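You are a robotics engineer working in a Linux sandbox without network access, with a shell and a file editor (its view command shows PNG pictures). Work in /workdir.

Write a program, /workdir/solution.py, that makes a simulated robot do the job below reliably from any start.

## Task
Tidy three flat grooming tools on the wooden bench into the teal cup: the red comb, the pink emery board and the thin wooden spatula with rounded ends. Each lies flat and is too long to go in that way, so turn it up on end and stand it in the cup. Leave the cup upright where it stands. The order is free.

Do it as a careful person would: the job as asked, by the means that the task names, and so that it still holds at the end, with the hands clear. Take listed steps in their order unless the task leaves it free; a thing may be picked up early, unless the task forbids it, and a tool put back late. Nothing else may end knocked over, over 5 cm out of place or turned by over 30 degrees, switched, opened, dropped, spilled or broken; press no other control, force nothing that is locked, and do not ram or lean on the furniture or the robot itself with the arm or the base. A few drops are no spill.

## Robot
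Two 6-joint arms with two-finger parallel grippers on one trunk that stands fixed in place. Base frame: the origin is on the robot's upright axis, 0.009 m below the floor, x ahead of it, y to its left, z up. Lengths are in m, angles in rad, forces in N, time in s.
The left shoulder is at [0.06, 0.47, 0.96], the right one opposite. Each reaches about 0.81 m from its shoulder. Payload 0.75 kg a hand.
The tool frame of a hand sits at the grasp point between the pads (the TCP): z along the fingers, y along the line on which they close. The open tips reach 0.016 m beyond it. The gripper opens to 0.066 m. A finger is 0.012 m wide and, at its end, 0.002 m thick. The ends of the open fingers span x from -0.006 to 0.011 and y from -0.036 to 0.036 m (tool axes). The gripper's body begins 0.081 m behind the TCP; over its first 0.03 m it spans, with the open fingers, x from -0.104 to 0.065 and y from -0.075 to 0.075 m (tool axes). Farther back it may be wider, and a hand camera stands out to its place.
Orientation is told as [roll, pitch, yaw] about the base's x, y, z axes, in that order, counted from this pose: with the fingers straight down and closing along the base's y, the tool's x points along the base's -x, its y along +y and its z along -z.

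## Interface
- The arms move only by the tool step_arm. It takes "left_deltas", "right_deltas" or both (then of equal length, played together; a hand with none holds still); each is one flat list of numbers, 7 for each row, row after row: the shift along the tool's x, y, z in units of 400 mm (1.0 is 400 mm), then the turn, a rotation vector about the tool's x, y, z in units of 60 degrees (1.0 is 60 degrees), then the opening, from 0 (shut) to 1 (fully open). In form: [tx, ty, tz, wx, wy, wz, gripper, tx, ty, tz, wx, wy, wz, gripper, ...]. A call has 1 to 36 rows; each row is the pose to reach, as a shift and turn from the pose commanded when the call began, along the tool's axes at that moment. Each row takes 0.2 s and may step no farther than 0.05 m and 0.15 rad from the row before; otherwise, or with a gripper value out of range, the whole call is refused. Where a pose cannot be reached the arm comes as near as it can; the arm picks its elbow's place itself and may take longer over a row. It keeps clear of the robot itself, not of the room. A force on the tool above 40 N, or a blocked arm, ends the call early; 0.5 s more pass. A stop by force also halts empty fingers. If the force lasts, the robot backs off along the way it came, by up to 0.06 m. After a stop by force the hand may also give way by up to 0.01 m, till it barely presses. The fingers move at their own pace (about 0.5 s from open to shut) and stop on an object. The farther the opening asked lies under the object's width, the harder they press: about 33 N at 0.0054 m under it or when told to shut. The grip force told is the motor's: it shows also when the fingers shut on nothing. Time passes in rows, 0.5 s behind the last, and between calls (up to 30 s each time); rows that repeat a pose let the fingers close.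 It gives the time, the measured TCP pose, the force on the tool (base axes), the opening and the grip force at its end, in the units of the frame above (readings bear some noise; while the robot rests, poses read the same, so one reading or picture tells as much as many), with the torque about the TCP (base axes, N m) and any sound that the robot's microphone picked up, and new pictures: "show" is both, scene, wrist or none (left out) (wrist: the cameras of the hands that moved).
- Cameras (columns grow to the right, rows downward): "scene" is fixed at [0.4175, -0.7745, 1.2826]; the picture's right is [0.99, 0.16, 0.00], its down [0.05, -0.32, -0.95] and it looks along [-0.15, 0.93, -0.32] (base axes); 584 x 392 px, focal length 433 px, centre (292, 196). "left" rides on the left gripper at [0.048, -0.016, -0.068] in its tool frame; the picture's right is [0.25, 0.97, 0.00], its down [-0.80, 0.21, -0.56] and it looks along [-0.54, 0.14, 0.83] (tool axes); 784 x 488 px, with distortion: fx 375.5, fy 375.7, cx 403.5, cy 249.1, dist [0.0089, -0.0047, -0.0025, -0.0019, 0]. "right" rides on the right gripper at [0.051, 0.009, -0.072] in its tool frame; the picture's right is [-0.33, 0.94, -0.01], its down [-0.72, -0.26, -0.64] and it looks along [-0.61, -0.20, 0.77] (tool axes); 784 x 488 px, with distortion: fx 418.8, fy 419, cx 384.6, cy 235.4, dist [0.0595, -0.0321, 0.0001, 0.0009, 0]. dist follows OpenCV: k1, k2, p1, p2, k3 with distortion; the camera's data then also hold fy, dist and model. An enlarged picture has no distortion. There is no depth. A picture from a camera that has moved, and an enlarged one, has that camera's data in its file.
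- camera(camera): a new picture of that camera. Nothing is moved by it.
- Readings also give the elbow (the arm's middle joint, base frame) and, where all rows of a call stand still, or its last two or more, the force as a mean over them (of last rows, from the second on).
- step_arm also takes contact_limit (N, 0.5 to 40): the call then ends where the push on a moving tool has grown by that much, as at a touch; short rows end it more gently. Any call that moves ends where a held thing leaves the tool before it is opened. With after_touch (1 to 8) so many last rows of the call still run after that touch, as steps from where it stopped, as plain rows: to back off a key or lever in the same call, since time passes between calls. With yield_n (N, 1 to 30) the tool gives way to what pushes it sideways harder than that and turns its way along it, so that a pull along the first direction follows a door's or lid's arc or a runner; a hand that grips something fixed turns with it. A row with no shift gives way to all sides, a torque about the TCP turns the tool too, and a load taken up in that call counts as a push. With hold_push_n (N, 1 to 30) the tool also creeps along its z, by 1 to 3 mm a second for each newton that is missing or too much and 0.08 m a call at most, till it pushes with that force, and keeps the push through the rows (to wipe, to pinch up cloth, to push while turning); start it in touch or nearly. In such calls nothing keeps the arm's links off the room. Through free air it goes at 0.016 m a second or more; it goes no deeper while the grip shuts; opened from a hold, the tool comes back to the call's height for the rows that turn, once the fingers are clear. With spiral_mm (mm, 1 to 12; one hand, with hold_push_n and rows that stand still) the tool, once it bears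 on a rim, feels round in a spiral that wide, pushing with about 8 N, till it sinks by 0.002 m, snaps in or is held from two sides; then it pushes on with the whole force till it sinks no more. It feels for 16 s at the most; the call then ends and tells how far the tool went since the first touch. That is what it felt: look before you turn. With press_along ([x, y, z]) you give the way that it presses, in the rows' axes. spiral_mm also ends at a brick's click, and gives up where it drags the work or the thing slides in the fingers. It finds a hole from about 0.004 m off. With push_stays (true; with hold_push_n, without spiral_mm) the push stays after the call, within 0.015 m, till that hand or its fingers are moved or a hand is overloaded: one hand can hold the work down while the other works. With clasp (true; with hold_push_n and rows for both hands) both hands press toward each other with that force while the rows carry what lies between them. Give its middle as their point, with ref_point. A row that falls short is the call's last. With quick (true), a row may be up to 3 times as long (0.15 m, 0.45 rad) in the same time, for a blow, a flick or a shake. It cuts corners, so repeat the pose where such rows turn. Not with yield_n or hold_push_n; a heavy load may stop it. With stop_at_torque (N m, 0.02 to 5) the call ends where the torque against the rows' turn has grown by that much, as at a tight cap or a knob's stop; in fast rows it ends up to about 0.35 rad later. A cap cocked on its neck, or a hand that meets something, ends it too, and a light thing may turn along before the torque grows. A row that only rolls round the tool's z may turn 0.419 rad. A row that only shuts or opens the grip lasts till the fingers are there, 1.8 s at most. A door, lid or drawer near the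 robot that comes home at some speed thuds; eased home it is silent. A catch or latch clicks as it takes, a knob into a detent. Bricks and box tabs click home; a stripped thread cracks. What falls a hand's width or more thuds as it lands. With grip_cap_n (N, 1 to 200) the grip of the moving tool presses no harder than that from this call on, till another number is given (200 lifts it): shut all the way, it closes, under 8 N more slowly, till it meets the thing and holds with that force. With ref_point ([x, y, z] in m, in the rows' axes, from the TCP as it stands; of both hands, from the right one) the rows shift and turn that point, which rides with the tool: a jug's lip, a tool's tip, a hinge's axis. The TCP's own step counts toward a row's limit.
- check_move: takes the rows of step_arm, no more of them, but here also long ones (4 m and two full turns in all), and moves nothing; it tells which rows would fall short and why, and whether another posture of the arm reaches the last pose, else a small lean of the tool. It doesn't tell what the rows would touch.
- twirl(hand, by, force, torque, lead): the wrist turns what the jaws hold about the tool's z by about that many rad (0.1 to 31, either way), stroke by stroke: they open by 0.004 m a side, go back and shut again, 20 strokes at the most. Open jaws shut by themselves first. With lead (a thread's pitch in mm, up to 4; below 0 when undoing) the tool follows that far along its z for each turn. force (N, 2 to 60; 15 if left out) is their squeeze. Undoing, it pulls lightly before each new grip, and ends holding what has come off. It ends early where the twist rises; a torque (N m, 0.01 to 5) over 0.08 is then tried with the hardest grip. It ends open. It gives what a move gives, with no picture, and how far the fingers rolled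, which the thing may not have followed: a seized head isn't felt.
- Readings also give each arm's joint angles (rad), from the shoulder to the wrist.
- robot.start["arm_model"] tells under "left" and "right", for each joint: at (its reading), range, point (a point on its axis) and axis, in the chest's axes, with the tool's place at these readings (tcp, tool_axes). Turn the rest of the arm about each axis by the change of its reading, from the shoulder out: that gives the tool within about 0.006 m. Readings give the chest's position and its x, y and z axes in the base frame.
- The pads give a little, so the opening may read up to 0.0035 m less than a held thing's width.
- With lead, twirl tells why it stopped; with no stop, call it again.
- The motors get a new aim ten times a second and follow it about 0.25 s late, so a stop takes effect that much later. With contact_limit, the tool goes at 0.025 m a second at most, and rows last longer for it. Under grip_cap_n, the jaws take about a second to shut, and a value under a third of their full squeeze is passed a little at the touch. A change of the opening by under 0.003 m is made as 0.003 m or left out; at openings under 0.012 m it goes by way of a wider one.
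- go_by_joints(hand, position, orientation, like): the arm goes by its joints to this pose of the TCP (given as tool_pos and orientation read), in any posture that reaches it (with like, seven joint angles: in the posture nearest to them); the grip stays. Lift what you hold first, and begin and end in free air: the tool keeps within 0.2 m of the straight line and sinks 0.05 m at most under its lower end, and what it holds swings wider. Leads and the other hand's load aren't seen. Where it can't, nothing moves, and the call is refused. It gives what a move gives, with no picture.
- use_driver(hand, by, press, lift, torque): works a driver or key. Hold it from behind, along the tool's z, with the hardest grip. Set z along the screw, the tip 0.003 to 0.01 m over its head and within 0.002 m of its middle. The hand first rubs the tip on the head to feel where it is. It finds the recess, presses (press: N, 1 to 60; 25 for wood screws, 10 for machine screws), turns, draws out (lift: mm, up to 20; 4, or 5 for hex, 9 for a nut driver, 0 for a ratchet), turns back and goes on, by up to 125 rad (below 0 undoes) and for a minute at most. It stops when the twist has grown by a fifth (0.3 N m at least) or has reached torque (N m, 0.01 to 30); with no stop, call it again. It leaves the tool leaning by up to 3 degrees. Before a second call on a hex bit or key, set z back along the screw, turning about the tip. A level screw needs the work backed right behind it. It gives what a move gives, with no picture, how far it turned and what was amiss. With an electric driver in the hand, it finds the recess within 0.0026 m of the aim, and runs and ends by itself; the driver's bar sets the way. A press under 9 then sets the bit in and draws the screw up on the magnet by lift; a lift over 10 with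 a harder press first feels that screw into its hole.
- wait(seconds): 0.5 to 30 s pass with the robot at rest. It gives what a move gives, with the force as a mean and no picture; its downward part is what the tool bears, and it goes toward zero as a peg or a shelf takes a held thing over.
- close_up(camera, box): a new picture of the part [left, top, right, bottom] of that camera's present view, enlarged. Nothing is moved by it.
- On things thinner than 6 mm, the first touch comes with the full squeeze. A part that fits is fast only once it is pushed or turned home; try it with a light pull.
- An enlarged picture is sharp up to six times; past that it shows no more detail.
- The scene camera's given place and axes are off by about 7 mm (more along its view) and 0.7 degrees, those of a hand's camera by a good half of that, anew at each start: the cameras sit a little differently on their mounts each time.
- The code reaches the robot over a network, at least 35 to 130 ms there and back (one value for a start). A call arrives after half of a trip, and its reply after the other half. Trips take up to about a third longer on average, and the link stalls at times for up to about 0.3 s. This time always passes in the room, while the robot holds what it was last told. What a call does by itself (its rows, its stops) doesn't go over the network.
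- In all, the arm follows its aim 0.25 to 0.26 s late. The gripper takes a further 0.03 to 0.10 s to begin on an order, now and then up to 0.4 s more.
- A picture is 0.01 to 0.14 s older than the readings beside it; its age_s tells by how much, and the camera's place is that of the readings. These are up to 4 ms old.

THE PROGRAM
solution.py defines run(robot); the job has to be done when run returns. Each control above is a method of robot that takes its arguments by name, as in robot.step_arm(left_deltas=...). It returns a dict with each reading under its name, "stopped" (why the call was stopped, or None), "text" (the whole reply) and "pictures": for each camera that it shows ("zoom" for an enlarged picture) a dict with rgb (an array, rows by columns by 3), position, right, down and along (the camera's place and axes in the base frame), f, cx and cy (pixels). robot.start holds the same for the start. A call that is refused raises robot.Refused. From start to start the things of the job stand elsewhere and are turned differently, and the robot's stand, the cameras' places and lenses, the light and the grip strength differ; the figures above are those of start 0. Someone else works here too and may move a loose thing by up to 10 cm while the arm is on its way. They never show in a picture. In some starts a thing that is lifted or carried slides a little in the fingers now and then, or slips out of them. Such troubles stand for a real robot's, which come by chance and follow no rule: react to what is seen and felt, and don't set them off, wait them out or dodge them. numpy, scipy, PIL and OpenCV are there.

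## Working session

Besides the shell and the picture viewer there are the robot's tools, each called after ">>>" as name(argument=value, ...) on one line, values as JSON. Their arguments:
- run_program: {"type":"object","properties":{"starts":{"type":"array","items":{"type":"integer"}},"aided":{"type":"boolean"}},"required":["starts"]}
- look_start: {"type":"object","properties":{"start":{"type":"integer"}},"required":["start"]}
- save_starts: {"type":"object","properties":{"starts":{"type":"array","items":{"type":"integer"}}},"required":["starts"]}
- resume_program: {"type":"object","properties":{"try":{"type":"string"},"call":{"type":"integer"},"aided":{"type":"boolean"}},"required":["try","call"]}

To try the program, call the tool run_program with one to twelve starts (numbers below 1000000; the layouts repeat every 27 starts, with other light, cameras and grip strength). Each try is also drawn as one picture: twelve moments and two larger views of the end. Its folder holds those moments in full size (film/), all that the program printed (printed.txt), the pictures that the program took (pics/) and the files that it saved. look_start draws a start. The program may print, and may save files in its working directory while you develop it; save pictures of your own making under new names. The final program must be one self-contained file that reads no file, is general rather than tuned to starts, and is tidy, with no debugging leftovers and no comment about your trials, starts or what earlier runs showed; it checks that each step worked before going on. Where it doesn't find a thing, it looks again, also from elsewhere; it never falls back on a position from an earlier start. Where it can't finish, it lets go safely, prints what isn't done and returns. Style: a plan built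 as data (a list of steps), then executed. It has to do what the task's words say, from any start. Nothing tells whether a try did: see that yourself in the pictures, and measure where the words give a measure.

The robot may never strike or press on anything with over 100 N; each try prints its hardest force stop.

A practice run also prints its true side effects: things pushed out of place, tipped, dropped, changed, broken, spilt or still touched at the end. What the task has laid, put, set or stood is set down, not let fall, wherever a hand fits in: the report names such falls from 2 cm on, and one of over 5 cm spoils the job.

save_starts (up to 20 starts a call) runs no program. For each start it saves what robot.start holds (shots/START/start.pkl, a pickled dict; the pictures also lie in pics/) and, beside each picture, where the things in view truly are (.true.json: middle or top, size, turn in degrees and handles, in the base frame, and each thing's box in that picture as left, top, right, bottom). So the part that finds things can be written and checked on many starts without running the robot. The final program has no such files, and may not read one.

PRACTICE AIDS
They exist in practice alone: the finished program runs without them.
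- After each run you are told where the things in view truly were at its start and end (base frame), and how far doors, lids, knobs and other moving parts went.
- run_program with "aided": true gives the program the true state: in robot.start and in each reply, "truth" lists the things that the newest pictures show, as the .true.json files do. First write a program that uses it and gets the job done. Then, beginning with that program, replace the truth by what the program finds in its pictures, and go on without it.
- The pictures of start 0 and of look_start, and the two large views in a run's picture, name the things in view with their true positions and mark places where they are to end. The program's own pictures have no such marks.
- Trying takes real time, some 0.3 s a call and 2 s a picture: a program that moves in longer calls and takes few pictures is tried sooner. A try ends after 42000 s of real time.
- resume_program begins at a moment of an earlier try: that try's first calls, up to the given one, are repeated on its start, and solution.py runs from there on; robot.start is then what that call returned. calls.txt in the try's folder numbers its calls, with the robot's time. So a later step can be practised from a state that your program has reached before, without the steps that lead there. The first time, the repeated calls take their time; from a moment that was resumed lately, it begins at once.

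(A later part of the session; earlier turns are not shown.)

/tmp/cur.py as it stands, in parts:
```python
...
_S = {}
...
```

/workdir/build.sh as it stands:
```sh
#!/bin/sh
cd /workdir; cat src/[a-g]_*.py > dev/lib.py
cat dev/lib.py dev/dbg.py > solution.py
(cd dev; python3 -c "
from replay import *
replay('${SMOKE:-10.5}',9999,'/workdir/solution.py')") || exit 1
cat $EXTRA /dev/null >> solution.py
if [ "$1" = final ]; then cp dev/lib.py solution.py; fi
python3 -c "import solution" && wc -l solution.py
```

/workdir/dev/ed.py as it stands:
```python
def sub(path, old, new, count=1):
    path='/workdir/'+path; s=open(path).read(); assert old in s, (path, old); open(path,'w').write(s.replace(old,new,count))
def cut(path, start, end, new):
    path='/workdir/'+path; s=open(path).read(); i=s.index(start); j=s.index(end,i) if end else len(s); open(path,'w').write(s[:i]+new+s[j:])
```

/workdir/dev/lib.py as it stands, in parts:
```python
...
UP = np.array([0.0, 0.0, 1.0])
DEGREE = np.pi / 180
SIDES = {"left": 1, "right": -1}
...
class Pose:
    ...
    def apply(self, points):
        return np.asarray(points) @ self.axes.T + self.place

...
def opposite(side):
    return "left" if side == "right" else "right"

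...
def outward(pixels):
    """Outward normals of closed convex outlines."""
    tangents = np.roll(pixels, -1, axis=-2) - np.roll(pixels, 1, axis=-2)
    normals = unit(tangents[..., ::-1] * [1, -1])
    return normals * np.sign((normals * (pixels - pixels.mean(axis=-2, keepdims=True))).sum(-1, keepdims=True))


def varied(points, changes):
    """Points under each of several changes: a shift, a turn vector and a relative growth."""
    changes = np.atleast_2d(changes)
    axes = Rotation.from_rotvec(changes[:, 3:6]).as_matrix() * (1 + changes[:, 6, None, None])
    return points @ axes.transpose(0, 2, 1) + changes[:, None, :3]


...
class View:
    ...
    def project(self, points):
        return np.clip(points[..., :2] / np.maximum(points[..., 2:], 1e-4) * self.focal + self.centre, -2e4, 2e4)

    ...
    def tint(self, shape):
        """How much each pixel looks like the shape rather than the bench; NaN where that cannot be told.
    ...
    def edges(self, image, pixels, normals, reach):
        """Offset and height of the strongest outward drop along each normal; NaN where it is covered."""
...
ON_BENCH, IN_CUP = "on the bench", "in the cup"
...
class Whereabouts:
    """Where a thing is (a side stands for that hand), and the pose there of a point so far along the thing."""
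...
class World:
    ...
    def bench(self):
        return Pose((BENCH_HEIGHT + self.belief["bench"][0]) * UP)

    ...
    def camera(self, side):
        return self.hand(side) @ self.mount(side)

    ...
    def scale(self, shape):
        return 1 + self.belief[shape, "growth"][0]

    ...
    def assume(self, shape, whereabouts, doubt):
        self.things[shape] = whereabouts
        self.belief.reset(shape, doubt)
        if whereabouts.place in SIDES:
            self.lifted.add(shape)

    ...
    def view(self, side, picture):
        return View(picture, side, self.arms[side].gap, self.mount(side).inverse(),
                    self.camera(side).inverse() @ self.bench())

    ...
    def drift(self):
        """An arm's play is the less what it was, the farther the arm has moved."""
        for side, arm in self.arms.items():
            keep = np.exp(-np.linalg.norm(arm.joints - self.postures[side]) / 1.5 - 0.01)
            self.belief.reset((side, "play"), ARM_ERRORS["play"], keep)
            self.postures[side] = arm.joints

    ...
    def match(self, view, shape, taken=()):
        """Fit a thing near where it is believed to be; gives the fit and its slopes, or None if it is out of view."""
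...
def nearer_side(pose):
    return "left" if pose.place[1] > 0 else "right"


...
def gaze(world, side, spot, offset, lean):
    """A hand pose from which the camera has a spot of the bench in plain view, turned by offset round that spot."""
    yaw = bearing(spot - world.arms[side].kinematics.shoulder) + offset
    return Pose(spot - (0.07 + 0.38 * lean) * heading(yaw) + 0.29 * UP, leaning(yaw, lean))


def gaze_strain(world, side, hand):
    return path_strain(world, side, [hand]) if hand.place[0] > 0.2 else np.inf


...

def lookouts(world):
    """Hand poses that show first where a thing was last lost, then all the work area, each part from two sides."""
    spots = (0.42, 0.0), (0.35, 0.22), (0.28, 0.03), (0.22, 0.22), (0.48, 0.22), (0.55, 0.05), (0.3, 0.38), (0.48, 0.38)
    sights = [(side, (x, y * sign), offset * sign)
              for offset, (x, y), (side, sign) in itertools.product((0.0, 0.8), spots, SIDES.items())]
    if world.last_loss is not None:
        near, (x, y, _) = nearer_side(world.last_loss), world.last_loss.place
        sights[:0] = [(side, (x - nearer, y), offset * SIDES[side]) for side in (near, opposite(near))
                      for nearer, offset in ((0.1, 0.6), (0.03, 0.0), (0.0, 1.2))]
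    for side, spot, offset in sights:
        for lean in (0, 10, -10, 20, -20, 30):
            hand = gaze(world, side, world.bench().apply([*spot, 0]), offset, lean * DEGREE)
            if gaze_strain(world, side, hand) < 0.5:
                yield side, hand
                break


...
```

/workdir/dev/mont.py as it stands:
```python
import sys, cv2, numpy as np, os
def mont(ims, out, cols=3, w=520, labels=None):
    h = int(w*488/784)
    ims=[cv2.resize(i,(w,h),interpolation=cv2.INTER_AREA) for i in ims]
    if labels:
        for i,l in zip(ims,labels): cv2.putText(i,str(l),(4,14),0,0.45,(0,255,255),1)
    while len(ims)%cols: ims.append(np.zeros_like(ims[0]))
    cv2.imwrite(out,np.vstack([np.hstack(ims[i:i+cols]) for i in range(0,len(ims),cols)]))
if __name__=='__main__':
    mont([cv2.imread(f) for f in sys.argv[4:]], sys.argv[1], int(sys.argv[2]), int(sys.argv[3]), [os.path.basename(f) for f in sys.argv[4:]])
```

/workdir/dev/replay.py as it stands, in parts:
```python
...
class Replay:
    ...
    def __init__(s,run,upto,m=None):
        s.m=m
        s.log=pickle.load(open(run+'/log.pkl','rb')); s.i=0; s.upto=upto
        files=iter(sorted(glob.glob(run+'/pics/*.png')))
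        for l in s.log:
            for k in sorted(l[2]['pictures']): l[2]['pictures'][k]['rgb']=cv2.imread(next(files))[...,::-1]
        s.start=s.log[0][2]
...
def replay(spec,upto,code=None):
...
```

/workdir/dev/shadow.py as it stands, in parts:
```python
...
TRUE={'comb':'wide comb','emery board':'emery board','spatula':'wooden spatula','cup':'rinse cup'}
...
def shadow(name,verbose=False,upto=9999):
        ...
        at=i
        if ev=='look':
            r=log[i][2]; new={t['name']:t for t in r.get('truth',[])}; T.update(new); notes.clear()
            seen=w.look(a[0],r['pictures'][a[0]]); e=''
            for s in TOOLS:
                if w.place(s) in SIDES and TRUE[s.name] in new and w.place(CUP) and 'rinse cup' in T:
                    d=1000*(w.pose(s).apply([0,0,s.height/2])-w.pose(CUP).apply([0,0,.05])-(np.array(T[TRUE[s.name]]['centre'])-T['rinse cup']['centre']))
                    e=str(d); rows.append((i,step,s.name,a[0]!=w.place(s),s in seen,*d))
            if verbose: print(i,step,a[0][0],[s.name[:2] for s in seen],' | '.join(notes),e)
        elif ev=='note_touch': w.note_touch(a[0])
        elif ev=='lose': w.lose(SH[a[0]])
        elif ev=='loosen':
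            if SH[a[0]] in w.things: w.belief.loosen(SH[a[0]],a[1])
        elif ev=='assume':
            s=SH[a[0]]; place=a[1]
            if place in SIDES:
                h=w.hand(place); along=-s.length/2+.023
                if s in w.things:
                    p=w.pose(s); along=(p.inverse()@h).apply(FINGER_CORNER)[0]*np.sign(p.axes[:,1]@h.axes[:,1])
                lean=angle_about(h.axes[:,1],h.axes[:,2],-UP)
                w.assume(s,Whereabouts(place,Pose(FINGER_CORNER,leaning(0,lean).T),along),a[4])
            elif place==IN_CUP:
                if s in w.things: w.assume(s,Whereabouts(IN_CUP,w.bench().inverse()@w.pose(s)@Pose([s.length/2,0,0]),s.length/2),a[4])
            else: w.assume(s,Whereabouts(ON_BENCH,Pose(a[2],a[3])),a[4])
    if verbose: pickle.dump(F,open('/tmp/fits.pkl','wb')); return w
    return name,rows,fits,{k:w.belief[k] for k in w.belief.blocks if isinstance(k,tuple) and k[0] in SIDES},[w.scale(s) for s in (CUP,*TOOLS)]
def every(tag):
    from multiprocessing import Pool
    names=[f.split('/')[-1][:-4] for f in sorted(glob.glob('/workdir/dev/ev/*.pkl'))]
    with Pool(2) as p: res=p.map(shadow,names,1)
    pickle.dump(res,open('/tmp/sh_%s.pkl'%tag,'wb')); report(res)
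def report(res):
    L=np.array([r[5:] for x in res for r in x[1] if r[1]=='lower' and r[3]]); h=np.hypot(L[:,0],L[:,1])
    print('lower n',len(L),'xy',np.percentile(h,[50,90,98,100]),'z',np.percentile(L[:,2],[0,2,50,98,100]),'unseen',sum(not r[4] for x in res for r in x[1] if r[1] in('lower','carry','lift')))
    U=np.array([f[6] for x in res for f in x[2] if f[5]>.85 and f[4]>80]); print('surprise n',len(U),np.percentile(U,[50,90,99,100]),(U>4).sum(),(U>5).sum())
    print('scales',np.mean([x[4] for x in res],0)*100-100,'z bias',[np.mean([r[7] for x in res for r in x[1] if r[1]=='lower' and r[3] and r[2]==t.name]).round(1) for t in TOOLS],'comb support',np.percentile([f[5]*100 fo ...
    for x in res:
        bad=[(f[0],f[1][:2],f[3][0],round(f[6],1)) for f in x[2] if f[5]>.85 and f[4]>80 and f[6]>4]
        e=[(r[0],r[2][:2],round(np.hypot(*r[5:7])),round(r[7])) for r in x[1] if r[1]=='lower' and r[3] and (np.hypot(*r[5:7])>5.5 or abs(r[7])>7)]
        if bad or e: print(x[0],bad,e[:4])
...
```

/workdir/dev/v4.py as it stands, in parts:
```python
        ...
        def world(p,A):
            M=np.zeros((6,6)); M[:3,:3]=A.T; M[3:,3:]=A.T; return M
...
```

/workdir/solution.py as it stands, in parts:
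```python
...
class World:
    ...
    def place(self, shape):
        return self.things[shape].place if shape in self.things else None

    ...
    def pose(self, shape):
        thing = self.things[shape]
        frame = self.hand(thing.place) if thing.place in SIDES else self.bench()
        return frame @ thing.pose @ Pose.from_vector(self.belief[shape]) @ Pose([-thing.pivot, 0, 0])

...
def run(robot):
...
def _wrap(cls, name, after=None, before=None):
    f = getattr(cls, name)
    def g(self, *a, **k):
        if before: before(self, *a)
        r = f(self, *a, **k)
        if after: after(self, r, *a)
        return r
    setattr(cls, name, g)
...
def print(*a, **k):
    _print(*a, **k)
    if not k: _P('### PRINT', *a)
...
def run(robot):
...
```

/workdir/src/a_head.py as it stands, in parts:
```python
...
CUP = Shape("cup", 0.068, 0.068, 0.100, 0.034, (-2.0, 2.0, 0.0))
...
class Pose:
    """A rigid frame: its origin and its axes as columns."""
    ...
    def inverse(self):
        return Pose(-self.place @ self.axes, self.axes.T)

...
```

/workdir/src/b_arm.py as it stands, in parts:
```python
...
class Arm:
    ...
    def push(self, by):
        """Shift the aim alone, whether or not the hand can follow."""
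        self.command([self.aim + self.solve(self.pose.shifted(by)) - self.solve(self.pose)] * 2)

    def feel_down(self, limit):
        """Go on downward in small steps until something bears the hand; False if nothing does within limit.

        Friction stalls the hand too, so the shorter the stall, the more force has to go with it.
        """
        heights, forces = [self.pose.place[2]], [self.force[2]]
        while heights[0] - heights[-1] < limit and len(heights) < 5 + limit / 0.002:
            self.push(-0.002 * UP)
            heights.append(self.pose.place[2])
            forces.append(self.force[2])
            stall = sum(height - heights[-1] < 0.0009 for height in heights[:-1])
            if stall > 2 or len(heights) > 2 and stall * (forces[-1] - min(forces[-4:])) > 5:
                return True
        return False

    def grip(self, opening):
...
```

```bash
cd /workdir/dev; python3 - <<'E'
from ed import *
cut('src/f_plan.py','def lookouts(world):',None,'''def lookouts(world):
    """Hand poses that show first where a thing was last lost, then all the work area, each part from many sides."""
    offsets, spots = (0.8, 0.0, -0.8, 1.6), ((0.25, 0.2), (0.42, 0.05), (0.25, 0.08), (0.48, 0.25), (0.28, 0.36))
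    sights = [(side, (x, y * SIDES[side]), offset) for offset in offsets for x, y in spots for side in SIDES]
    if world.last_loss is not None:
        near, (x, y, _) = nearer_side(world.last_loss), world.last_loss.place
        sights[:0] = itertools.product((near, opposite(near)), [(max(x - 0.08, 0.25), y)], offsets[:3])
    for side, spot, offset in sights:
        for lean in (0, 10, -10, 20, 30):
            hand = gaze(world, side, world.bench().apply([*spot, 0]), offset * SIDES[side], lean * DEGREE)
            if gaze_strain(world, side, hand) < 0.5:
                yield side, hand
                break
''')
sub('src/b_arm.py','''> 5:
                return True
''','''> 5:
                self.push(0.002 * UP)
                return True
''')
sub('src/b_arm.py','until something bears the hand; False if nothing does within limit.','until something bears the hand, and ease off; False if nothing does.')
E
cat ../src/[a-g]_*.py > lib.py; python3 cover.py; awk 'length>120{print FILENAME": "FNR": "length}' ../src/*.py; python3 srch.py c2 comb | cut -c1-600; awk '/CARRY emery/{p=1} p' ../runs/018_start89/dbg.txt | grep -v '!!' | grep "stand\|PRINT\|grasp" | cut -c1-170; grep "stand az\|grasp" ../runs/018_start89/dbg.txt | head -4 | cut -c1-170
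```

```text
36 first [234  32   9   0   1   0   0   0   0   0   0   0   1   0   0   0   0   0   0   0   1   0   0   0   1   1] total [ 0  0  0  2  4  4  4  4  6 12 23 22 25 25 37 38 22 24 18  7  3] []
747
comb visible 89 missed 0 support [1. 1. 1. 1. 1.] []
  false [(1.0, '018_start82', 0, 132, 1.0, 1.0, True), (1.0, '018_start82', 0, 131, 1.0, 3.8, True), (0.48, '018_start82', 10, 132, 0.5, 1.1, False)]
94   stand az -20 way -1 stretch 30 aside 0.006 q [ 1.4  0.9  0.   0.7 -1.8  1.6 -1.6] watch yaw -81
101 ### PRINT Setback in lower (emery board): the right arm stopped: stopped in row 8 (right hand): the force on the tool passed its limit at 40 N (the readings are from 
110   stand az 80 way -1 stretch 0 aside 0.006 q [0.6 0.2 0.  1.3 1.1 0.8 1.9] watch yaw -50
143   grasp ()  right lean 19 inset 0.023 cost 0.36 at [ 26.1 -24.4  85.5] front 0.23
159 ### PRINT Setback in pinch (spatula): the right arm stopped: stopped in row 1 (right hand): the force on the tool passed its limit at 46 N (the readings are from afte
164   grasp ()  right lean 19 inset 0.023 cost 0.29 at [ 26.3 -24.2  85.6] front 0.23
190   stand az -20 way -1 stretch 30 aside 0.006 q [ 1.3  0.9  0.   0.7 -1.9  1.6 -1.5] watch yaw -81
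206 ### PRINT Setback in lower (spatula): the right arm stopped: stopped in row 7 (right hand): the force on the tool passed its limit at 40 N (the readings are from afte
214   stand az 10 way -1 stretch 0 aside 0.006 q [ 1.2  0.4  0.   1.2 -1.4  1.  -1.6] watch yaw -50
252 ### PRINT All three tools stand in the cup.
6   grasp ()  left lean 27 inset 0.023 cost 0.00 at [32.3 23.8 85.3] front 0.21
28   stand az -10 way 1 stretch 15 aside 0.000 q [ 1.2  0.5  0.   0.9 -1.1  1.1 -1.9] watch yaw 50
57   grasp ()  left lean 27 inset 0.023 cost 0.10 at [30.1 -4.5 85.5] front 0.21
71   grasp ()  right lean 27 inset 0.023 cost 0.09 at [ 37.1 -10.1  85.5] front 0.21
```

```bash
cd /workdir; SMOKE=18.94 ./build.sh
```

```text
diverged at 20 step_arm camera
1667 solution.py
```

>>> run_program(starts=[85,89,139,149,118,120], aided=false)

```text
start 85: the program ran to its end; ended at 286 s after 201 calls; force stops 0; side effects: none; picture: runs/021_start85/film.png
truly, at the start (base frame, m): wide comb middle [0.449, 0.214, 0.866], turned -5.0 degrees; rinse cup middle [0.572, -0.002, 0.914], turned 178.0 degrees; emery board middle [0.453, -0.024, 0.866], turned -9.0 degrees; wooden spatula middle [0.488, -0.235, 0.866], turned 54.0 degrees
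truly, at the end (base frame, m): wide comb middle [0.582, 0.015, 0.947], turned 89.0 degrees; rinse cup middle [0.574, -0.001, 0.914], turned 179.0 degrees; emery board middle [0.575, -0.026, 0.942], turned 178.0 degrees; wooden spatula middle [0.55, -0.005, 0.942], turned -76.0 degrees
truly, parts that move: roller heater switch turns from 0 (shut) to 20 (open) degrees: 0 at the start, 0 to 0 on the way, 0 at the end; roller heater lid turns from 0 (shut) to 95 (open) degrees: -0 at the start, -0 to -0 on the way, -0 at the end; morning monday lid turns from 0 (shut) to 120 (open) degrees: -0 at the start, -0 to -0 on the way, -0 at the end; morning tuesday lid turns from 0 (shut) to 120 (open) degrees: -0 at the start, -0 to -0 on the way, -0 at the end; nail lamp start button slides from 0 (shut) to 3 (open) mm: -0 at the start, -0 to -0 on the way, -0 at the end; retainer case lid turns from 0 (shut) to 115 (open) degrees: -0 at the start, -0 to -0 on the way, -0 at the end; morning wednesday lid turns from 0 (shut) to 120 (open) degrees: -0 at the start, -0 to -0 on the way, -0 at the end; morning thursday lid turns from 0 (shut) to 120 (open) degrees: -0 at the start, -0 to -0 on the way, -0 at the end
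All three tools stand in the cup.

start 89: the program ran to its end; ended at 291 s after 197 calls; force stops 0; side effects: none; picture: runs/021_start89/film.png
truly, at the start (base frame, m): wide comb middle [0.33, 0.238, 0.858], turned 85.0 degrees; rinse cup middle [0.47, -0.01, 0.905], turned -163.0 degrees; emery board middle [0.309, -0.041, 0.858], turned 168.0 degrees; wooden spatula middle [0.272, -0.238, 0.857], turned 156.0 degrees; nail swatch stick middle [0.535, 0.094, 0.862], turned -83.0 degrees; vitamin tablet middle [0.526, -0.191, 0.863], turned -98.0 degrees; vitamin tablet middle [0.525, -0.224, 0.863], turned -94.0 degrees; gel brush middle [0.53, -0.055, 0.861], turned -108.0 degrees; pill dish middle [0.533, -0.207, 0.862], turned -93.0 degrees; vitamin tablet middle [0.548, -0.192, 0.863], turned -86.0 degrees; vitamin tablet middle [0.547, -0.226, 0.863], turned -87.0 degrees; retainer case lid middle [0.527, -0.317, 0.884], turned to -0.0 degrees (shut 0.0, open 115.0); hair roller middle [0.573, 0.226, 0.885], turned -93.0 degrees; retainer case middle [0.527, -0.317, 0.868], turned -93.0 degrees; hair roller middle [0.601, 0.18, 0.885], turned -93.0 degrees; morning monday lid middle [0.612, -0.164, 0.881], turned to -0.0 degrees (shut 0.0, open 120.0)
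truly, at the end (base frame, m): wide comb middle [0.491, -0.02, 0.939], turned 163.0 degrees; rinse cup middle [0.471, -0.011, 0.905], turned -162.0 degrees; emery board middle [0.47, 0.014, 0.934], turned -1.0 degrees; wooden spatula middle [0.447, -0.018, 0.934], turned -76.0 degrees; retainer case lid middle [0.527, -0.317, 0.884], turned to -0.0 degrees (shut 0.0, open 115.0); hand wash pump middle [0.525, -0.537, 1.003], slid to -0.0 (shut 0.0, open 0.013); retainer case middle [0.527, -0.317, 0.868], turned -93.0 degrees; vitamin tablet middle [0.525, -0.224, 0.863], turned -94.0 degrees; vitamin tablet middle [0.526, -0.191, 0.863], turned -98.0 degrees; pill dish middle [0.533, -0.207, 0.862], turned -93.0 degrees; vitamin tablet middle [0.547, -0.226, 0.863], turned -87.0 degrees; hair roller middle [0.573, 0.226, 0.885], turned -93.0 degrees; vitamin tablet middle [0.548, -0.192, 0.863], turned -86.0 degrees
truly, parts that move: retainer case lid turns from 0 (shut) to 115 (open) degrees: -0 at the start, -0 to -0 on the way, -0 at the end; morning monday lid turns from 0 (shut) to 120 (open) degrees: -0 at the start, -0 to -0 on the way, -0 at the end; morning tuesday lid turns from 0 (shut) to 120 (open) degrees: -0 at the start, -0 to -0 on the way, -0 at the end; morning wednesday lid turns from 0 (shut) to 120 (open) degrees: -0 at the start, -0 to -0 on the way, -0 at the end; hand wash pump slides from 0 (shut) to 13 (open) mm: -0 at the start, -0 to -0 on the way, -0 at the end; roller heater switch turns from 0 (shut) to 20 (open) degrees: 0 at the start, 0 to 0 on the way, 0 at the end; nail lamp start button slides from 0 (shut) to 3 (open) mm: -0 at the start, -0 to -0 on the way, -0 at the end; roller heater lid turns from 0 (shut) to 95 (open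) degrees: -0 at the start, -0 to -0 on the way, -0 at the end
All three tools stand in the cup.

start 139: the program ran to its end; ended at 317 s after 217 calls; force stops 0; side effects: none; picture: runs/021_start139/film.png
truly, at the start (base frame, m): wide comb middle [0.449, 0.214, 0.866], turned -5.0 degrees; rinse cup middle [0.572, -0.002, 0.914], turned 178.0 degrees; emery board middle [0.453, -0.024, 0.866], turned -9.0 degrees; wooden spatula middle [0.488, -0.235, 0.866], turned 54.0 degrees; vitamin tablet middle [0.619, -0.157, 0.871], turned -98.0 degrees
truly, at the end (base frame, m): wide comb middle [0.593, 0.002, 0.947], turned 174.0 degrees; rinse cup middle [0.572, -0.001, 0.914], turned 179.0 degrees; emery board middle [0.551, 0.008, 0.942], turned 89.0 degrees; wooden spatula middle [0.567, -0.022, 0.941], turned -10.0 degrees
truly, parts that move: roller heater switch turns from 0 (shut) to 20 (open) degrees: 0 at the start, 0 to 0 on the way, 0 at the end; roller heater lid turns from 0 (shut) to 95 (open) degrees: -0 at the start, -0 to -0 on the way, -0 at the end; toiletries cupboard door turns from 0 (shut) to 95 (open) degrees: 0 at the start, 0 to 0 on the way, 0 at the end; nail lamp start button slides from 0 (shut) to 3 (open) mm: -0 at the start, -0 to -0 on the way, -0 at the end; morning monday lid turns from 0 (shut) to 120 (open) degrees: -0 at the start, -0 to -0 on the way, -0 at the end; morning tuesday lid turns from 0 (shut) to 120 (open) degrees: -0 at the start, -0 to -0 on the way, -0 at the end; retainer case lid turns from 0 (shut) to 115 (open) degrees: -0 at the start, -0 to -0 on the way, -0 at the end; morning wednesday lid turns from 0 (shut) to 120 (open) degrees: -0 at the start, -0 to -0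 on the way, -0 at the end
Setback in approach (comb): the comb is not to be seen
All three tools stand in the cup.

start 149: the program ran to its end; ended at 284 s after 203 calls; force stops 0; side effects: none; picture: runs/021_start149/film.png
truly, at the start (base frame, m): wide comb middle [0.56, 0.26, 0.862], turned -5.0 degrees; rinse cup middle [0.442, -0.01, 0.909], turned 63.0 degrees; emery board middle [0.374, -0.124, 0.862], turned 167.0 degrees; wooden spatula middle [0.505, -0.2, 0.861], turned 136.0 degrees; gel brush middle [0.622, 0.029, 0.865], turned -55.0 degrees
truly, at the end (base frame, m): wide comb middle [0.447, 0.019, 0.941], turned -103.0 degrees; rinse cup middle [0.442, 0.0, 0.909], turned 56.0 degrees; emery board middle [0.421, -0.009, 0.938], turned -80.0 degrees; wooden spatula middle [0.451, -0.023, 0.937], turned 21.0 degrees; hand wash pump middle [0.614, -0.482, 1.007], slid to -0.0 (shut 0.0, open 0.013)
truly, parts that move: hand wash pump slides from 0 (shut) to 13 (open) mm: -0 at the start, -0 to -0 on the way, -0 at the end; roller heater switch turns from 0 (shut) to 20 (open) degrees: 0 at the start, 0 to 0 on the way, 0 at the end; roller heater lid turns from 0 (shut) to 95 (open) degrees: -0 at the start, -0 to -0 on the way, -0 at the end; morning monday lid turns from 0 (shut) to 120 (open) degrees: -0 at the start, -0 to -0 on the way, -0 at the end; morning tuesday lid turns from 0 (shut) to 120 (open) degrees: -0 at the start, -0 to -0 on the way, -0 at the end; retainer case lid turns from 0 (shut) to 115 (open) degrees: -0 at the start, -0 to -0 on the way, -0 at the end; morning wednesday lid turns from 0 (shut) to 120 (open) degrees: -0 at the start, -0 to -0 on the way, -0 at the end; morning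 thursday lid turns from 0 (shut) to 120 (open) degrees: -0 at the start, -0 to -0 on the way, -0 at the end
All three tools stand in the cup.

start 118: the program ran to its end; ended at 407 s after 262 calls; force stops 0; side effects: none; picture: runs/021_start118/film.png
truly, at the start (base frame, m): wide comb middle [0.343, 0.289, 0.862], turned -154.0 degrees; rinse cup middle [0.418, 0.1, 0.909], turned -62.0 degrees; emery board middle [0.466, -0.046, 0.862], turned -112.0 degrees; wooden spatula middle [0.433, -0.145, 0.861], turned 64.0 degrees; nail swatch stick middle [0.564, 0.174, 0.866], turned -77.0 degrees; gel brush middle [0.575, 0.037, 0.865], turned -46.0 degrees; vitamin tablet middle [0.605, -0.11, 0.867], turned -91.0 degrees; vitamin tablet middle [0.609, -0.148, 0.867], turned -87.0 degrees; pill dish middle [0.615, -0.128, 0.865], turned -86.0 degrees
truly, at the end (base frame, m): wide comb middle [0.427, 0.119, 0.942], turned -114.0 degrees; rinse cup middle [0.418, 0.1, 0.909], turned -62.0 degrees; emery board middle [0.423, 0.076, 0.937], turned -168.0 degrees; wooden spatula middle [0.394, 0.09, 0.938], turned -66.0 degrees
truly, parts that move: retainer case lid turns from 0 (shut) to 115 (open) degrees: -0 at the start, -0 to -0 on the way, -0 at the end; hand wash pump slides from 0 (shut) to 13 (open) mm: -0 at the start, -0 to -0 on the way, -0 at the end; morning thursday lid turns from 0 (shut) to 120 (open) degrees: -0 at the start, -0 to -0 on the way, -0 at the end; morning friday lid turns from 0 (shut) to 120 (open) degrees: -0 at the start, -0 to -0 on the way, -0 at the end; morning wednesday lid turns from 0 (shut) to 120 (open) degrees: -0 at the start, -0 to -0 on the way, -0 at the end; morning saturday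 lid turns from 0 (shut) to 120 (open) degrees: -0 at the start, -0 to -0 on the way, -0 at the end; roller heater switch turns from 0 (shut) to 20 (open) degrees: 0 at the start, 0 to 0 on the way, 0 at the end; roller heater lid turns from 0 (shut) to 95 (open) degrees: -0 at the start, -0 to -0 on the way, -0 at the end
Setback in approach (comb): the comb is not to be seen
Setback in approach (emery board): the emery board is not to be seen
All three tools stand in the cup.

start 120: the program ran to its end; ended at 367 s after 251 calls; force stops 0; side effects: none; picture: runs/021_start120/film.png
truly, at the start (base frame, m): wide comb middle [0.513, 0.215, 0.856], turned 75.0 degrees; rinse cup middle [0.325, 0.045, 0.904], turned 66.0 degrees; emery board middle [0.488, 0.034, 0.856], turned -104.0 degrees; wooden spatula middle [0.402, -0.134, 0.856], turned 140.0 degrees; vitamin tablet middle [0.58, -0.075, 0.861], turned -92.0 degrees; vitamin tablet middle [0.582, -0.113, 0.861], turned -88.0 degrees; pill dish middle [0.589, -0.093, 0.859], turned -87.0 degrees; gel brush middle [0.581, 0.044, 0.86], turned -87.0 degrees; nail swatch stick middle [0.562, 0.181, 0.861], turned -104.0 degrees; vitamin tablet middle [0.605, -0.074, 0.861], turned -81.0 degrees; retainer case lid middle [0.594, -0.203, 0.883], turned to -0.0 degrees (shut 0.0, open 115.0); vitamin tablet middle [0.607, -0.112, 0.861], turned -81.0 degrees; retainer case middle [0.595, -0.203, 0.867], turned -87.0 degrees
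truly, at the end (base frame, m): wide comb middle [0.346, 0.038, 0.937], turned 161.0 degrees; rinse cup middle [0.325, 0.045, 0.904], turned 65.0 degrees; emery board middle [0.32, 0.069, 0.932], turned 9.0 degrees; wooden spatula middle [0.301, 0.038, 0.932], turned -75.0 degrees; hand wash pump middle [0.615, -0.422, 1.002], slid to -0.0 (shut 0.0, open 0.013)
truly, parts that move: retainer case lid turns from 0 (shut) to 115 (open) degrees: -0 at the start, -0 to -0 on the way, -0 at the end; hand wash pump slides from 0 (shut) to 13 (open) mm: -0 at the start, -0 to -0 on the way, -0 at the end; morning monday lid turns from 0 (shut) to 120 (open) degrees: -0 at the start, -0 to -0 on the way, -0 at the end; nail lamp start button slides from 0 (shut) to 3 (open) mm: -0 at the start, -0 to -0 on the way, -0 at the end; roller heater switch turns from 0 (shut) to 20 (open) degrees: 0 at the start, 0 to 0 on the way, 0 at the end; morning tuesday lid turns from 0 (shut) to 120 (open) degrees: -0 at the start, -0 to -0 on the way, -0 at the end; morning thursday lid turns from 0 (shut) to 120 (open) degrees: -0 at the start, -0 to -0 on the way, -0 at the end; morning friday lid turns from 0 (shut) to 120 (open) degrees: -0 at the start, -0 to -0 on the way, -0 at the end
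Setback in approach (emery board): the emery board is not to be seen
Setback in approach (emery board): the emery board is not to be seen
Setback in approach (emery board): the emery board is not to be seen
All three tools stand in the cup.
```

```bash
cd /workdir; awk '/LOCATE emery/{p=1} /CARRY emery/{p=0} p' runs/021_start120/dbg.txt | grep -v "route\|LOCATE\|CHOOSE\|BACK_OUT\|lose" | cut -c1-170; echo; grep "feel\|stand az\|in hand\|RELEASE" runs/021_start149/dbg.txt | cut -c1-190
```

```text
63   grasp ('approach', 'pinch', 'lift', 'lay_down', 'locate', 'choose') [48.5  9.  85.2] left lean 26 inset 0.09 cost 0.54 at [48.5  4.  85.2] front 0.21
63 APPROACH emery board t 92.0
67   look l []  
69   look l ['em'] em n52 s1.00 u0.6 
71   look l [] em n74 s0.00 u0.0[0.] 
71 ### PRINT Setback in approach (emery board): the emery board is not to be seen
76   look l ['cu', 'co', 'sp'] ?em n99 s0.87 u0.6 
78   look l ['cu', 'co', 'em'] ?em n160 s1.00 u0.8 
78   grasp ('approach', 'pinch', 'lift', 'lay_down', 'locate', 'choose') [44.   8.4 85.2] left lean 18 inset 0.136 cost 0.66 at [44.   8.4 85.2] front 0.23
78 APPROACH emery board t 122.7
80   look l []  
82   look l ['em'] em n29 s1.00 u0.3 
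84   look l [] em n50 s0.58 u0.4 
84 ### PRINT Setback in approach (emery board): the emery board is not to be seen
89   look l ['cu', 'co', 'sp', 'em'] ?em n157 s0.96 u0.8 
89   grasp ('approach', 'pinch', 'lift', 'lay_down', 'locate', 'choose') [44.1  8.4 85.2] left lean 18 inset 0.136 cost 0.65 at [44.1  8.4 85.2] front 0.23
89 APPROACH emery board t 141.7
91   look l []  
93   look l ['em'] em n31 s1.00 u0.2 
95   look l [] em n48 s0.58 u0.4 
95 ### PRINT Setback in approach (emery board): the emery board is not to be seen
100   look l ['cu', 'co', 'sp', 'em'] ?em n160 s0.98 u0.7 
100   grasp ('approach', 'pinch', 'lift', 'lay_down', 'locate', 'choose') [44.1 18.4 85.2] left lean 18 inset 0.115 cost 1.08 at [44.1  8.4 85.2] front 0.23
100 APPROACH emery board t 161.3
102   look l []  
104   look l ['em'] em n46 s1.00 u0.5 
106   look l ['em'] em n61 s1.00 u0.9 
107 PINCH emery board t 174.0
112   feel True [-3.  -2.6 -0.8  0.   0. ] Fz [4.9 4.6 6.7 8.2 6. ]
113   look l ['em'] em n69 s1.00 u0.8 
113   touch at 1.5784102827648416 bench 0.8513550352813088
113   at [39.2 -1.5  0.8] rot [ 0.   0.1 -0.1] q [ 0.8  0.7  0.   1.1 -0.2  1.1  0.6]
114   gap 0.0167
114 LIFT emery board t 181.1
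116   look l ['em'] em^ n46 s0.91 u1.0 
116    in hand [ 2.1 -0.  -0.4  0.  -0.7 -1.1] tip [195.1  15.9  32.3] F [-0.1 -0.7 -8. ]
117 LAY_DOWN emery board t 185.2
127   feel True [-1.5 -2.6 -1.3 -0.5 -0.1  0. ] Fz [ 5.5  5.9  6.3  9.1 13.2  8. ]
128   gap 0.0415
130   look l ['em'] em n63 s1.00 u0.4 
131   grasp ()  left lean 27 inset 0.023 cost 0.03 at [44.3 18.4 85.2] front 0.23
131 APPROACH emery board t 204.5
133   look l ['em'] em n55 s1.00 u0.8 
136   look l ['em'] em n130 s1.00 u0.4 
138   look l ['em'] em n160 s1.00 u0.7 
139 PINCH emery board t 214.9
145   feel True [-1.7 -2.3 -2.1 -0.3 -0.1  0. ] Fz [ 6.6  6.8  6.1  6.3 10.5  8.7]
146   look l ['em'] em n160 s1.00 u0.5 
146   touch at 1.560342066136866 bench 0.8515616161902331
146   at [-50.8   0.8   0.9] rot [-0.  -0.3  0. ] q [ 0.8  0.2  0.   2.  -0.5  0.6  0.9]
147   gap 0.017
147 LIFT emery board t 222.7
149   look l ['em'] em^ n83 s1.00 u1.1 
149    in hand [-1.   0.3 -1.1 -1.8  1.  -0.8] tip [196.6 119.2  31.1] F [ 0.3 -0.7 -9.9]

23   feel True [-1.6 -2.5 -1.8 -2.4 -1.1 -0.2  0. ] Fz [ 7.6  6.3  7.7  7.1  9.5 13.8 11.9]
27    in hand [-0.5 -0.7 -0.  -1.9 -0.1  1.3] tip [170.5 243.2  30.1] F [ -0.9  -0.3 -10.8]
32   stand az -90 way -1 stretch 0 aside 0.000 q [0.5 0.4 0.  1.1 1.2 1.1 1.8] watch yaw 50
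34    in hand [-0.1 -0.5  0.3 -3.5  0.3  1.4] tip [ 23.4  23.  178.9] F [-13.    8.1  -3.9]
38    in hand [-0.2 -0.5  0.6 -3.   0.1  1.3] tip [ -0.5  10.  184.4] F [ -1.2  -0.3 -10.3]
40    in hand [-3.5 -0.6  0.8 -2.9 -1.6  0.8] tip [  4.9  14.6 121.3] F [ 4.3 -0.7  6.4]
44    in hand [-2.9 -0.6  0.9 -2.9 -1.9  0.7] tip [ 3.1  9.1 87.6] F [-0.7  0.4  4. ]
63   feel True [-1.7 -1.6 -2.3 -1.9 -2.  -2.  -1.8 -4.  -1.6 -1.  -1.8 -1.8 -0.7 -0.2  0. ] Fz [6.9 6.4 6.4 5.5 5.6 6.1 4.9 4.9 5.5 5.7 5.4 5.7 5.2 8.  5.4]
64    in hand [-4.2 -0.7  0.9 -2.8 -1.5  0.9] tip [-0.1  4.3  4.4] F [ 4.2 -1.2  5.4]
64 RELEASE comb t 83.3
100   feel True [-3.2 -1.3 -2.2 -2.6 -0.2  0.1] Fz [ 6.4  5.9  6.6  7.4 11.8  8.2]
104    in hand [ 0.4 -0.3 -1.1  1.  -0.5 -0.3] tip [-51.9 -37.2  33.7] F [ -1.1  -0.8 -10.2]
108   stand az 10 way -1 stretch 0 aside 0.000 q [ 1.2  0.3  0.   1.3 -1.2  1.1 -1.8] watch yaw -51
110    in hand [-0.6 -0.2 -0.7 -0.5 -0.1  0.1] tip [-12.4  -7.6 186.9] F [ -6.8 -18.3  -6.9]
114    in hand [-0.5 -0.2 -0.8 -0.5 -0.1  0.1] tip [-12.   -3.7 183.9] F [-0.6 -5.8  0.7]
116    in hand [ 0.  -0.2 -0.9 -0.7 -0.2  0.1] tip [-12.9  -0.3 114.6] F [-0.7  3.9  5.4]
119    in hand [-0.2 -0.3 -1.2 -0.8 -0.3  0.2] tip [-12.1  -1.7  86.2] F [-0.1  4.3  6.6]
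134   feel True [-1.7 -2.1 -2.3 -2.  -0.5 -2.4 -2.1 -2.4 -1.3 -1.9 -2.1 -0.1 -0.2 -0.1] Fz [4.3 5.2 5.1 5.  4.4 5.5 5.9 5.4 5.3 4.4 5.3 6.6 7.2 7.6]
135    in hand [ 0.4 -0.3 -0.9 -1.1 -0.3  0.2] tip [-10.4  -9.4   4.3] F [1.6 1.5 7.6]
135 RELEASE emery board t 190.6
158   feel True [-2.8 -1.4 -1.5 -2.2 -0.6 -0.1  0.1] Fz [ 6.9  5.9  6.1  6.3  8.6 12.8 10.4]
162    in hand [ 1.1 -0.2 -1.   1.3 -0.9  0.2] tip [ 114.7 -143.1   33.9] F [ -2.3  -0.2 -10.3]
167   stand az 110 way -1 stretch 0 aside 0.000 q [0.5 0.6 0.  0.8 1.3 1.4 1.7] watch yaw -19
169    in hand [ 3.2 -0.2 -0.5  1.3 -0.6  0.2] tip [  2.2 -12.4 185.1] F [-25.1 -12.6  -8.8]
172    in hand [ 3.1 -0.2 -0.4  1.3 -0.6  0.2] tip [  4.4 -11.3 185.2] F [-11.4  -7.2  -3.1]
174    in hand [ 2.4 -0.2 -0.3  1.5 -0.9  0.2] tip [  5.3 -13.3 117. ] F [4.9 2.7 6.1]
176    in hand [ 2.3 -0.2 -0.4  1.7 -1.3  0.1] tip [  5.8 -12.4  85.1] F [5.8 1.4 5.7]
191   feel True [-2.  -2.8 -2.9 -2.1 -1.6 -3.4 -1.6 -0.7 -1.7 -2.  -0.2 -0.2  0. ] Fz [5.1 4.8 4.4 5.  3.9 4.6 5.1 4.8 3.8 4.  6.7 6.7 6.1]
192    in hand [ 1.4 -0.2  0.2  1.1 -0.1  0.2] tip [ 4.9 -9.9  6.1] F [3.8 3.5 6.1]
192 RELEASE spatula t 265.8
```

```bash
cd /workdir; sed -n '/^64 RELEASE/,/^100 /p' runs/021_start149/dbg.txt | cut -c1-170 | head -24; cd dev; cat > cupt.py <<'E'
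from replay import *
import sys,io,contextlib
a=sys.argv[1].split('.'); run=glob.glob('/workdir/runs/%03d_start%s'%(int(a[0]),a[1]))[0]
sp=importlib.util.spec_from_file_location('sol',run+'/solution.py'); m=importlib.util.module_from_spec(sp); sys.modules['sol']=m; sp.loader.exec_module(m)
os.chdir('/tmp/rp'); R=Replay(run,9999); out=[]
m._wrap(m.World,'look',lambda w,seen,s,*a: m.CUP in seen and out.append('%d%s(%.0f %.0f)'%(R.i,s[0],*w.pose(m.CUP).place[:2]*1000)))
with contextlib.redirect_stdout(io.StringIO()): m.run(R)
print(' '.join(out))
E
python3 cupt.py 21.149; cd ..; python3 dev/show.py 21.120 3 78 82 84
```

```text
64 RELEASE comb t 83.3
65   gap 0.0447
67 CONFIRM comb t 89.0
68   look r ['cu', 'co', 'sp'] co* n99 s0.86 u3.3 
68   route l 26 cup 29/29/209 arm 242 z 109 x 0.56 bend 0.13 cpu 0.1
71   look l ['cu', 'co', 'sp'] co* n84 s0.83 u3.6 
71 LOCATE emery board t 96.9
75   look l []  
78   look r ['sp']  
81   look l ['cu', 'co', 'sp']  
84   look r ['cu', 'co', 'sp', 'em'] ?em n160 s1.00 u0.8 
84 CHOOSE emery board t 126.5
84   grasp ()  right lean 27 inset 0.023 cost 0.04 at [ 37.6 -11.3  85.8] front 0.28
84 APPROACH emery board t 126.5
87   look r ['cu', 'co', 'em', 'sp'] em n35 s1.00 u0.7 
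90   look r ['cu', 'co', 'em', 'sp'] em n117 s1.00 u0.8 
93   look r ['cu', 'em', 'sp'] em n160 s1.00 u0.8 
94 PINCH emery board t 142.2
100   feel True [-3.2 -1.3 -2.2 -2.6 -0.2  0.1] Fz [ 6.4  5.9  6.6  7.4 11.8  8.2]
6r(457 -7) 32r(452 -6) 33l(447 -13) 34r(447 -13) 37l(447 -13) 38r(447 -13) 40r(447 -13) 44r(447 -12) 64r(446 -12) 68r(441 -9) 71l(442 -5) 81l(442 -2) 84r(441 -1) 87r(441 -2) 90r(441 -2) 93r(442 -2) 101r(442 -2) 104r(441 -2) 108l(443 0) 109r(442 1) 110l(442 2) 114l(443 3) 116l(443 3) 119l(443 4) 135l(442 14) 139l(442 13) 142r(442 13) 145r(442 13) 167l(442 13) 168r(443 12) 169l(443 12) 171r(442 12) 172l(442 12) 174l(442 13) 176l(442 13) 192l(442 13) 196l(442 13) 199r(442 13) 202l(443 13)
```

View /workdir/pics/a.png

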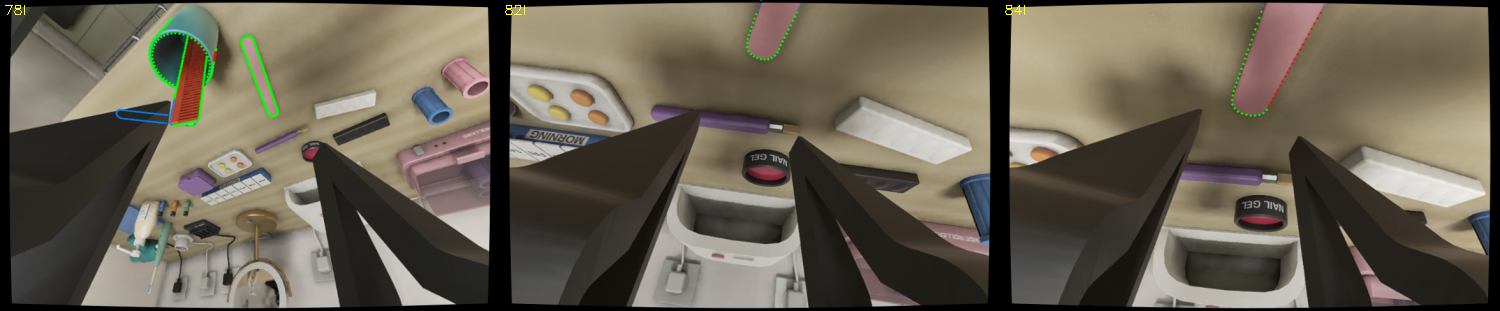

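```bash
cd /workdir/dev; python3 - <<'E'
from ed import *
sub('dev/shadow.py',"            if verbose: print(i,step","""                if w.place(s)==IN_CUP and step=='carry' and TRUE[s.name] in new and w.place(CUP) and 'rinse cup' in T:
                    d=1000*(w.pose(s).apply([0,0,s.height/2])-w.pose(CUP).apply([0,0,.05])-(np.array(T[TRUE[s.name]]['centre'])-T['rinse cup']['centre']))
                    rows.append((i,'stood',s.name,abs(T[TRUE[s.name]]['tilt']-90),np.degrees(abs(np.arcsin(w.pose(s).axes[2,2]))),*d))
            if verbose: print(i,step""")
sub('dev/shadow.py',"                if s in w.things: w.assume(s,Whereabouts(IN_CUP,w.bench().inverse()@w.pose(s)@Pose([s.length/2,0,0]),s.length/2),a[4])",
"""                if s in w.things and os.environ.get('MID'): w.assume(s,Whereabouts(IN_CUP,w.bench().inverse()@w.pose(s)),eval(os.environ['MID']))
                elif s in w.things: w.assume(s,Whereabouts(IN_CUP,w.bench().inverse()@w.pose(s)@Pose([s.length/2,0,0]),s.length/2),a[4])""")
sub('dev/shadow.py',"    U=np.array(","""    S=np.array([r[3:] for x in res for r in x[1] if r[1]=='stood']); print('stood n',len(S),'true tilt',np.percentile(S[:,0],[0,50,90,100]),'err',np.percentile(S[:,1]-S[:,0],[0,5,25,50,75,95,100]),'xy',np.percentile(np.hypot(S[:,2],S[:,3]),[50,90,100]))
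    U=np.array(""")
sub('dev/shadow.py',"sorted(glob.glob('/workdir/dev/ev/*.pkl'))]","sorted(glob.glob('/workdir/dev/ev/%s.pkl'%os.environ.get('RUNS','*')))]")
E
RUNS='01[0-7]*' python3 shadow.py tip | cut -c1-200 | head -3;  RUNS='01[0-7]*' MID='spread([2,4,4],[10,6,4])' python3 shadow.py mid | cut -c1-200 | head -3
```

```text
lower n 324 xy [1.4 2.5 3.  4.4] z [-2.4 -1.   1.5  3.9  4.5] unseen 5
stood n 77 true tilt [ 4.  9. 11. 25.] err [-2.3 -0.3 -0.   0.3  0.5  1.4  3.6] xy [1.4 2.4 6.5]
surprise n 1977 [ 0.7  1.4  2.3 10.4] 5 3
lower n 324 xy [1.4 2.4 3.1 4.4] z [-2.2 -0.6  1.6  4.   4.8] unseen 5
stood n 77 true tilt [ 4.  9. 11. 25.] err [-2.2 -0.6  0.   0.4  0.6  1.7  4. ] xy [1.3 2.5 4. ]
surprise n 1996 [ 0.7  1.4  2.3 10.4] 7 3
```

```bash
cd /workdir/dev; cat > t12.py <<'E'
from replay import *
import sys
from mont import mont
m,j=replay(sys.argv[1],int(sys.argv[2])); w=j.world; r=m._S['r'].log[int(sys.argv[2])][2]; side=list(r['pictures'])[0]
v=w.view(side,r['pictures'][side])
g=lambda a,lo,hi:cv2.cvtColor(np.uint8(np.clip((np.nan_to_num(a,nan=-9)-lo)/(hi-lo),0,1)*255),cv2.COLOR_GRAY2BGR)
mont([np.ascontiguousarray(r['pictures'][side]['rgb'][:250,250:600,::-1]),g(v.tint(m.EMERY_BOARD),-1,2)[:250,250:600]],'/workdir/pics/a.png',2,500,['',''])
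E
python3 t12.py 21.120 84 >/dev/null
```

```text
(no output)
```

View /workdir/pics/a.png

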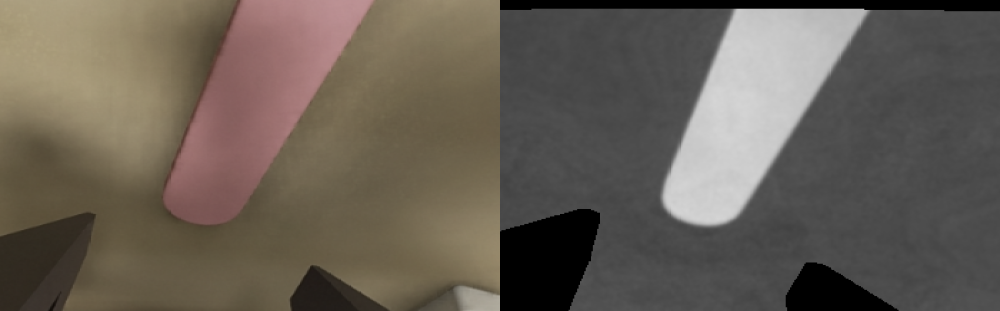

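```bash
cd /workdir/dev; cat > t13.py <<'E'
from replay import *
import sys
c=int(sys.argv[2])
m,j=replay(sys.argv[1],c-1); w=j.world; r=m._S['r']._r.log[c][2]; side=list(r['pictures'])[0]
w.drift(); v=w.view(side,r['pictures'][side]); s=m._S['tool']
f,sl=w.match(v,s); print(f.count,f.support,f.change*1000,w.scale(s),np.sqrt(np.diag(sl@w.belief.covariance@sl.T))*1000)
p=w.camera(side).inverse()@w.pose(s)@m.Pose(axes=np.eye(3)*w.scale(s)); P=p.apply(m.varied(f.points,f.change)[0]); px=v.project(P)
o,h=v.edges(v.tint(s),px,m.outward(px),14); k=np.isfinite(h); print(o[k]); print(f.points[k,2]*1000,P[k,2].mean())
E
python3 t13.py 21.120 84 | tail -6
```

```text
Setback in approach (emery board): the emery board is not to be seen
50 0.58 [-0.4 -0.4 -0.3  0.5 -0.5 -3.   0.1] 1.0023464585996527 [ 1.8  1.5  2.7 11.7 11.8 13.6  6.8]
[-0.8 -0.5 -0.2  0.   0.1  0.2  0.1  0.1  0.1  0.1  0.1 -0.1 -0.3 -0.3 -0.4 -0.4 -0.3 -0.3 -0.3 -0.3 -0.3 -0.3 -0.3 -0.2 -0.1 -0.2 -0.2 -0.5 -0.6 -1.2 -0.9 -0.9 -0.9 -1.  -1.  -0.9 -0.9 -0.8 -0.8
 -0.7 -0.7 -0.8 -0.8 -0.9 -0.8 -0.9 -0.8 -0.8 -0.8 -0.8 -0.9 -0.9]
[5.  5.  5.  5.  5.  5.  5.  5.  5.  4.4 1.1 0.  0.  0.  0.  0.  0.  0.  0.  0.  0.  0.  0.  0.  0.  0.  0.  0.  0.  5.  5.  5.  5.  5.  5.  5.  5.  5.  5.  5.  5.  5.  5.  5.  5.  5.  5.  5.  5.
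 5.  5.  5. ] 0.09807391336658712
```

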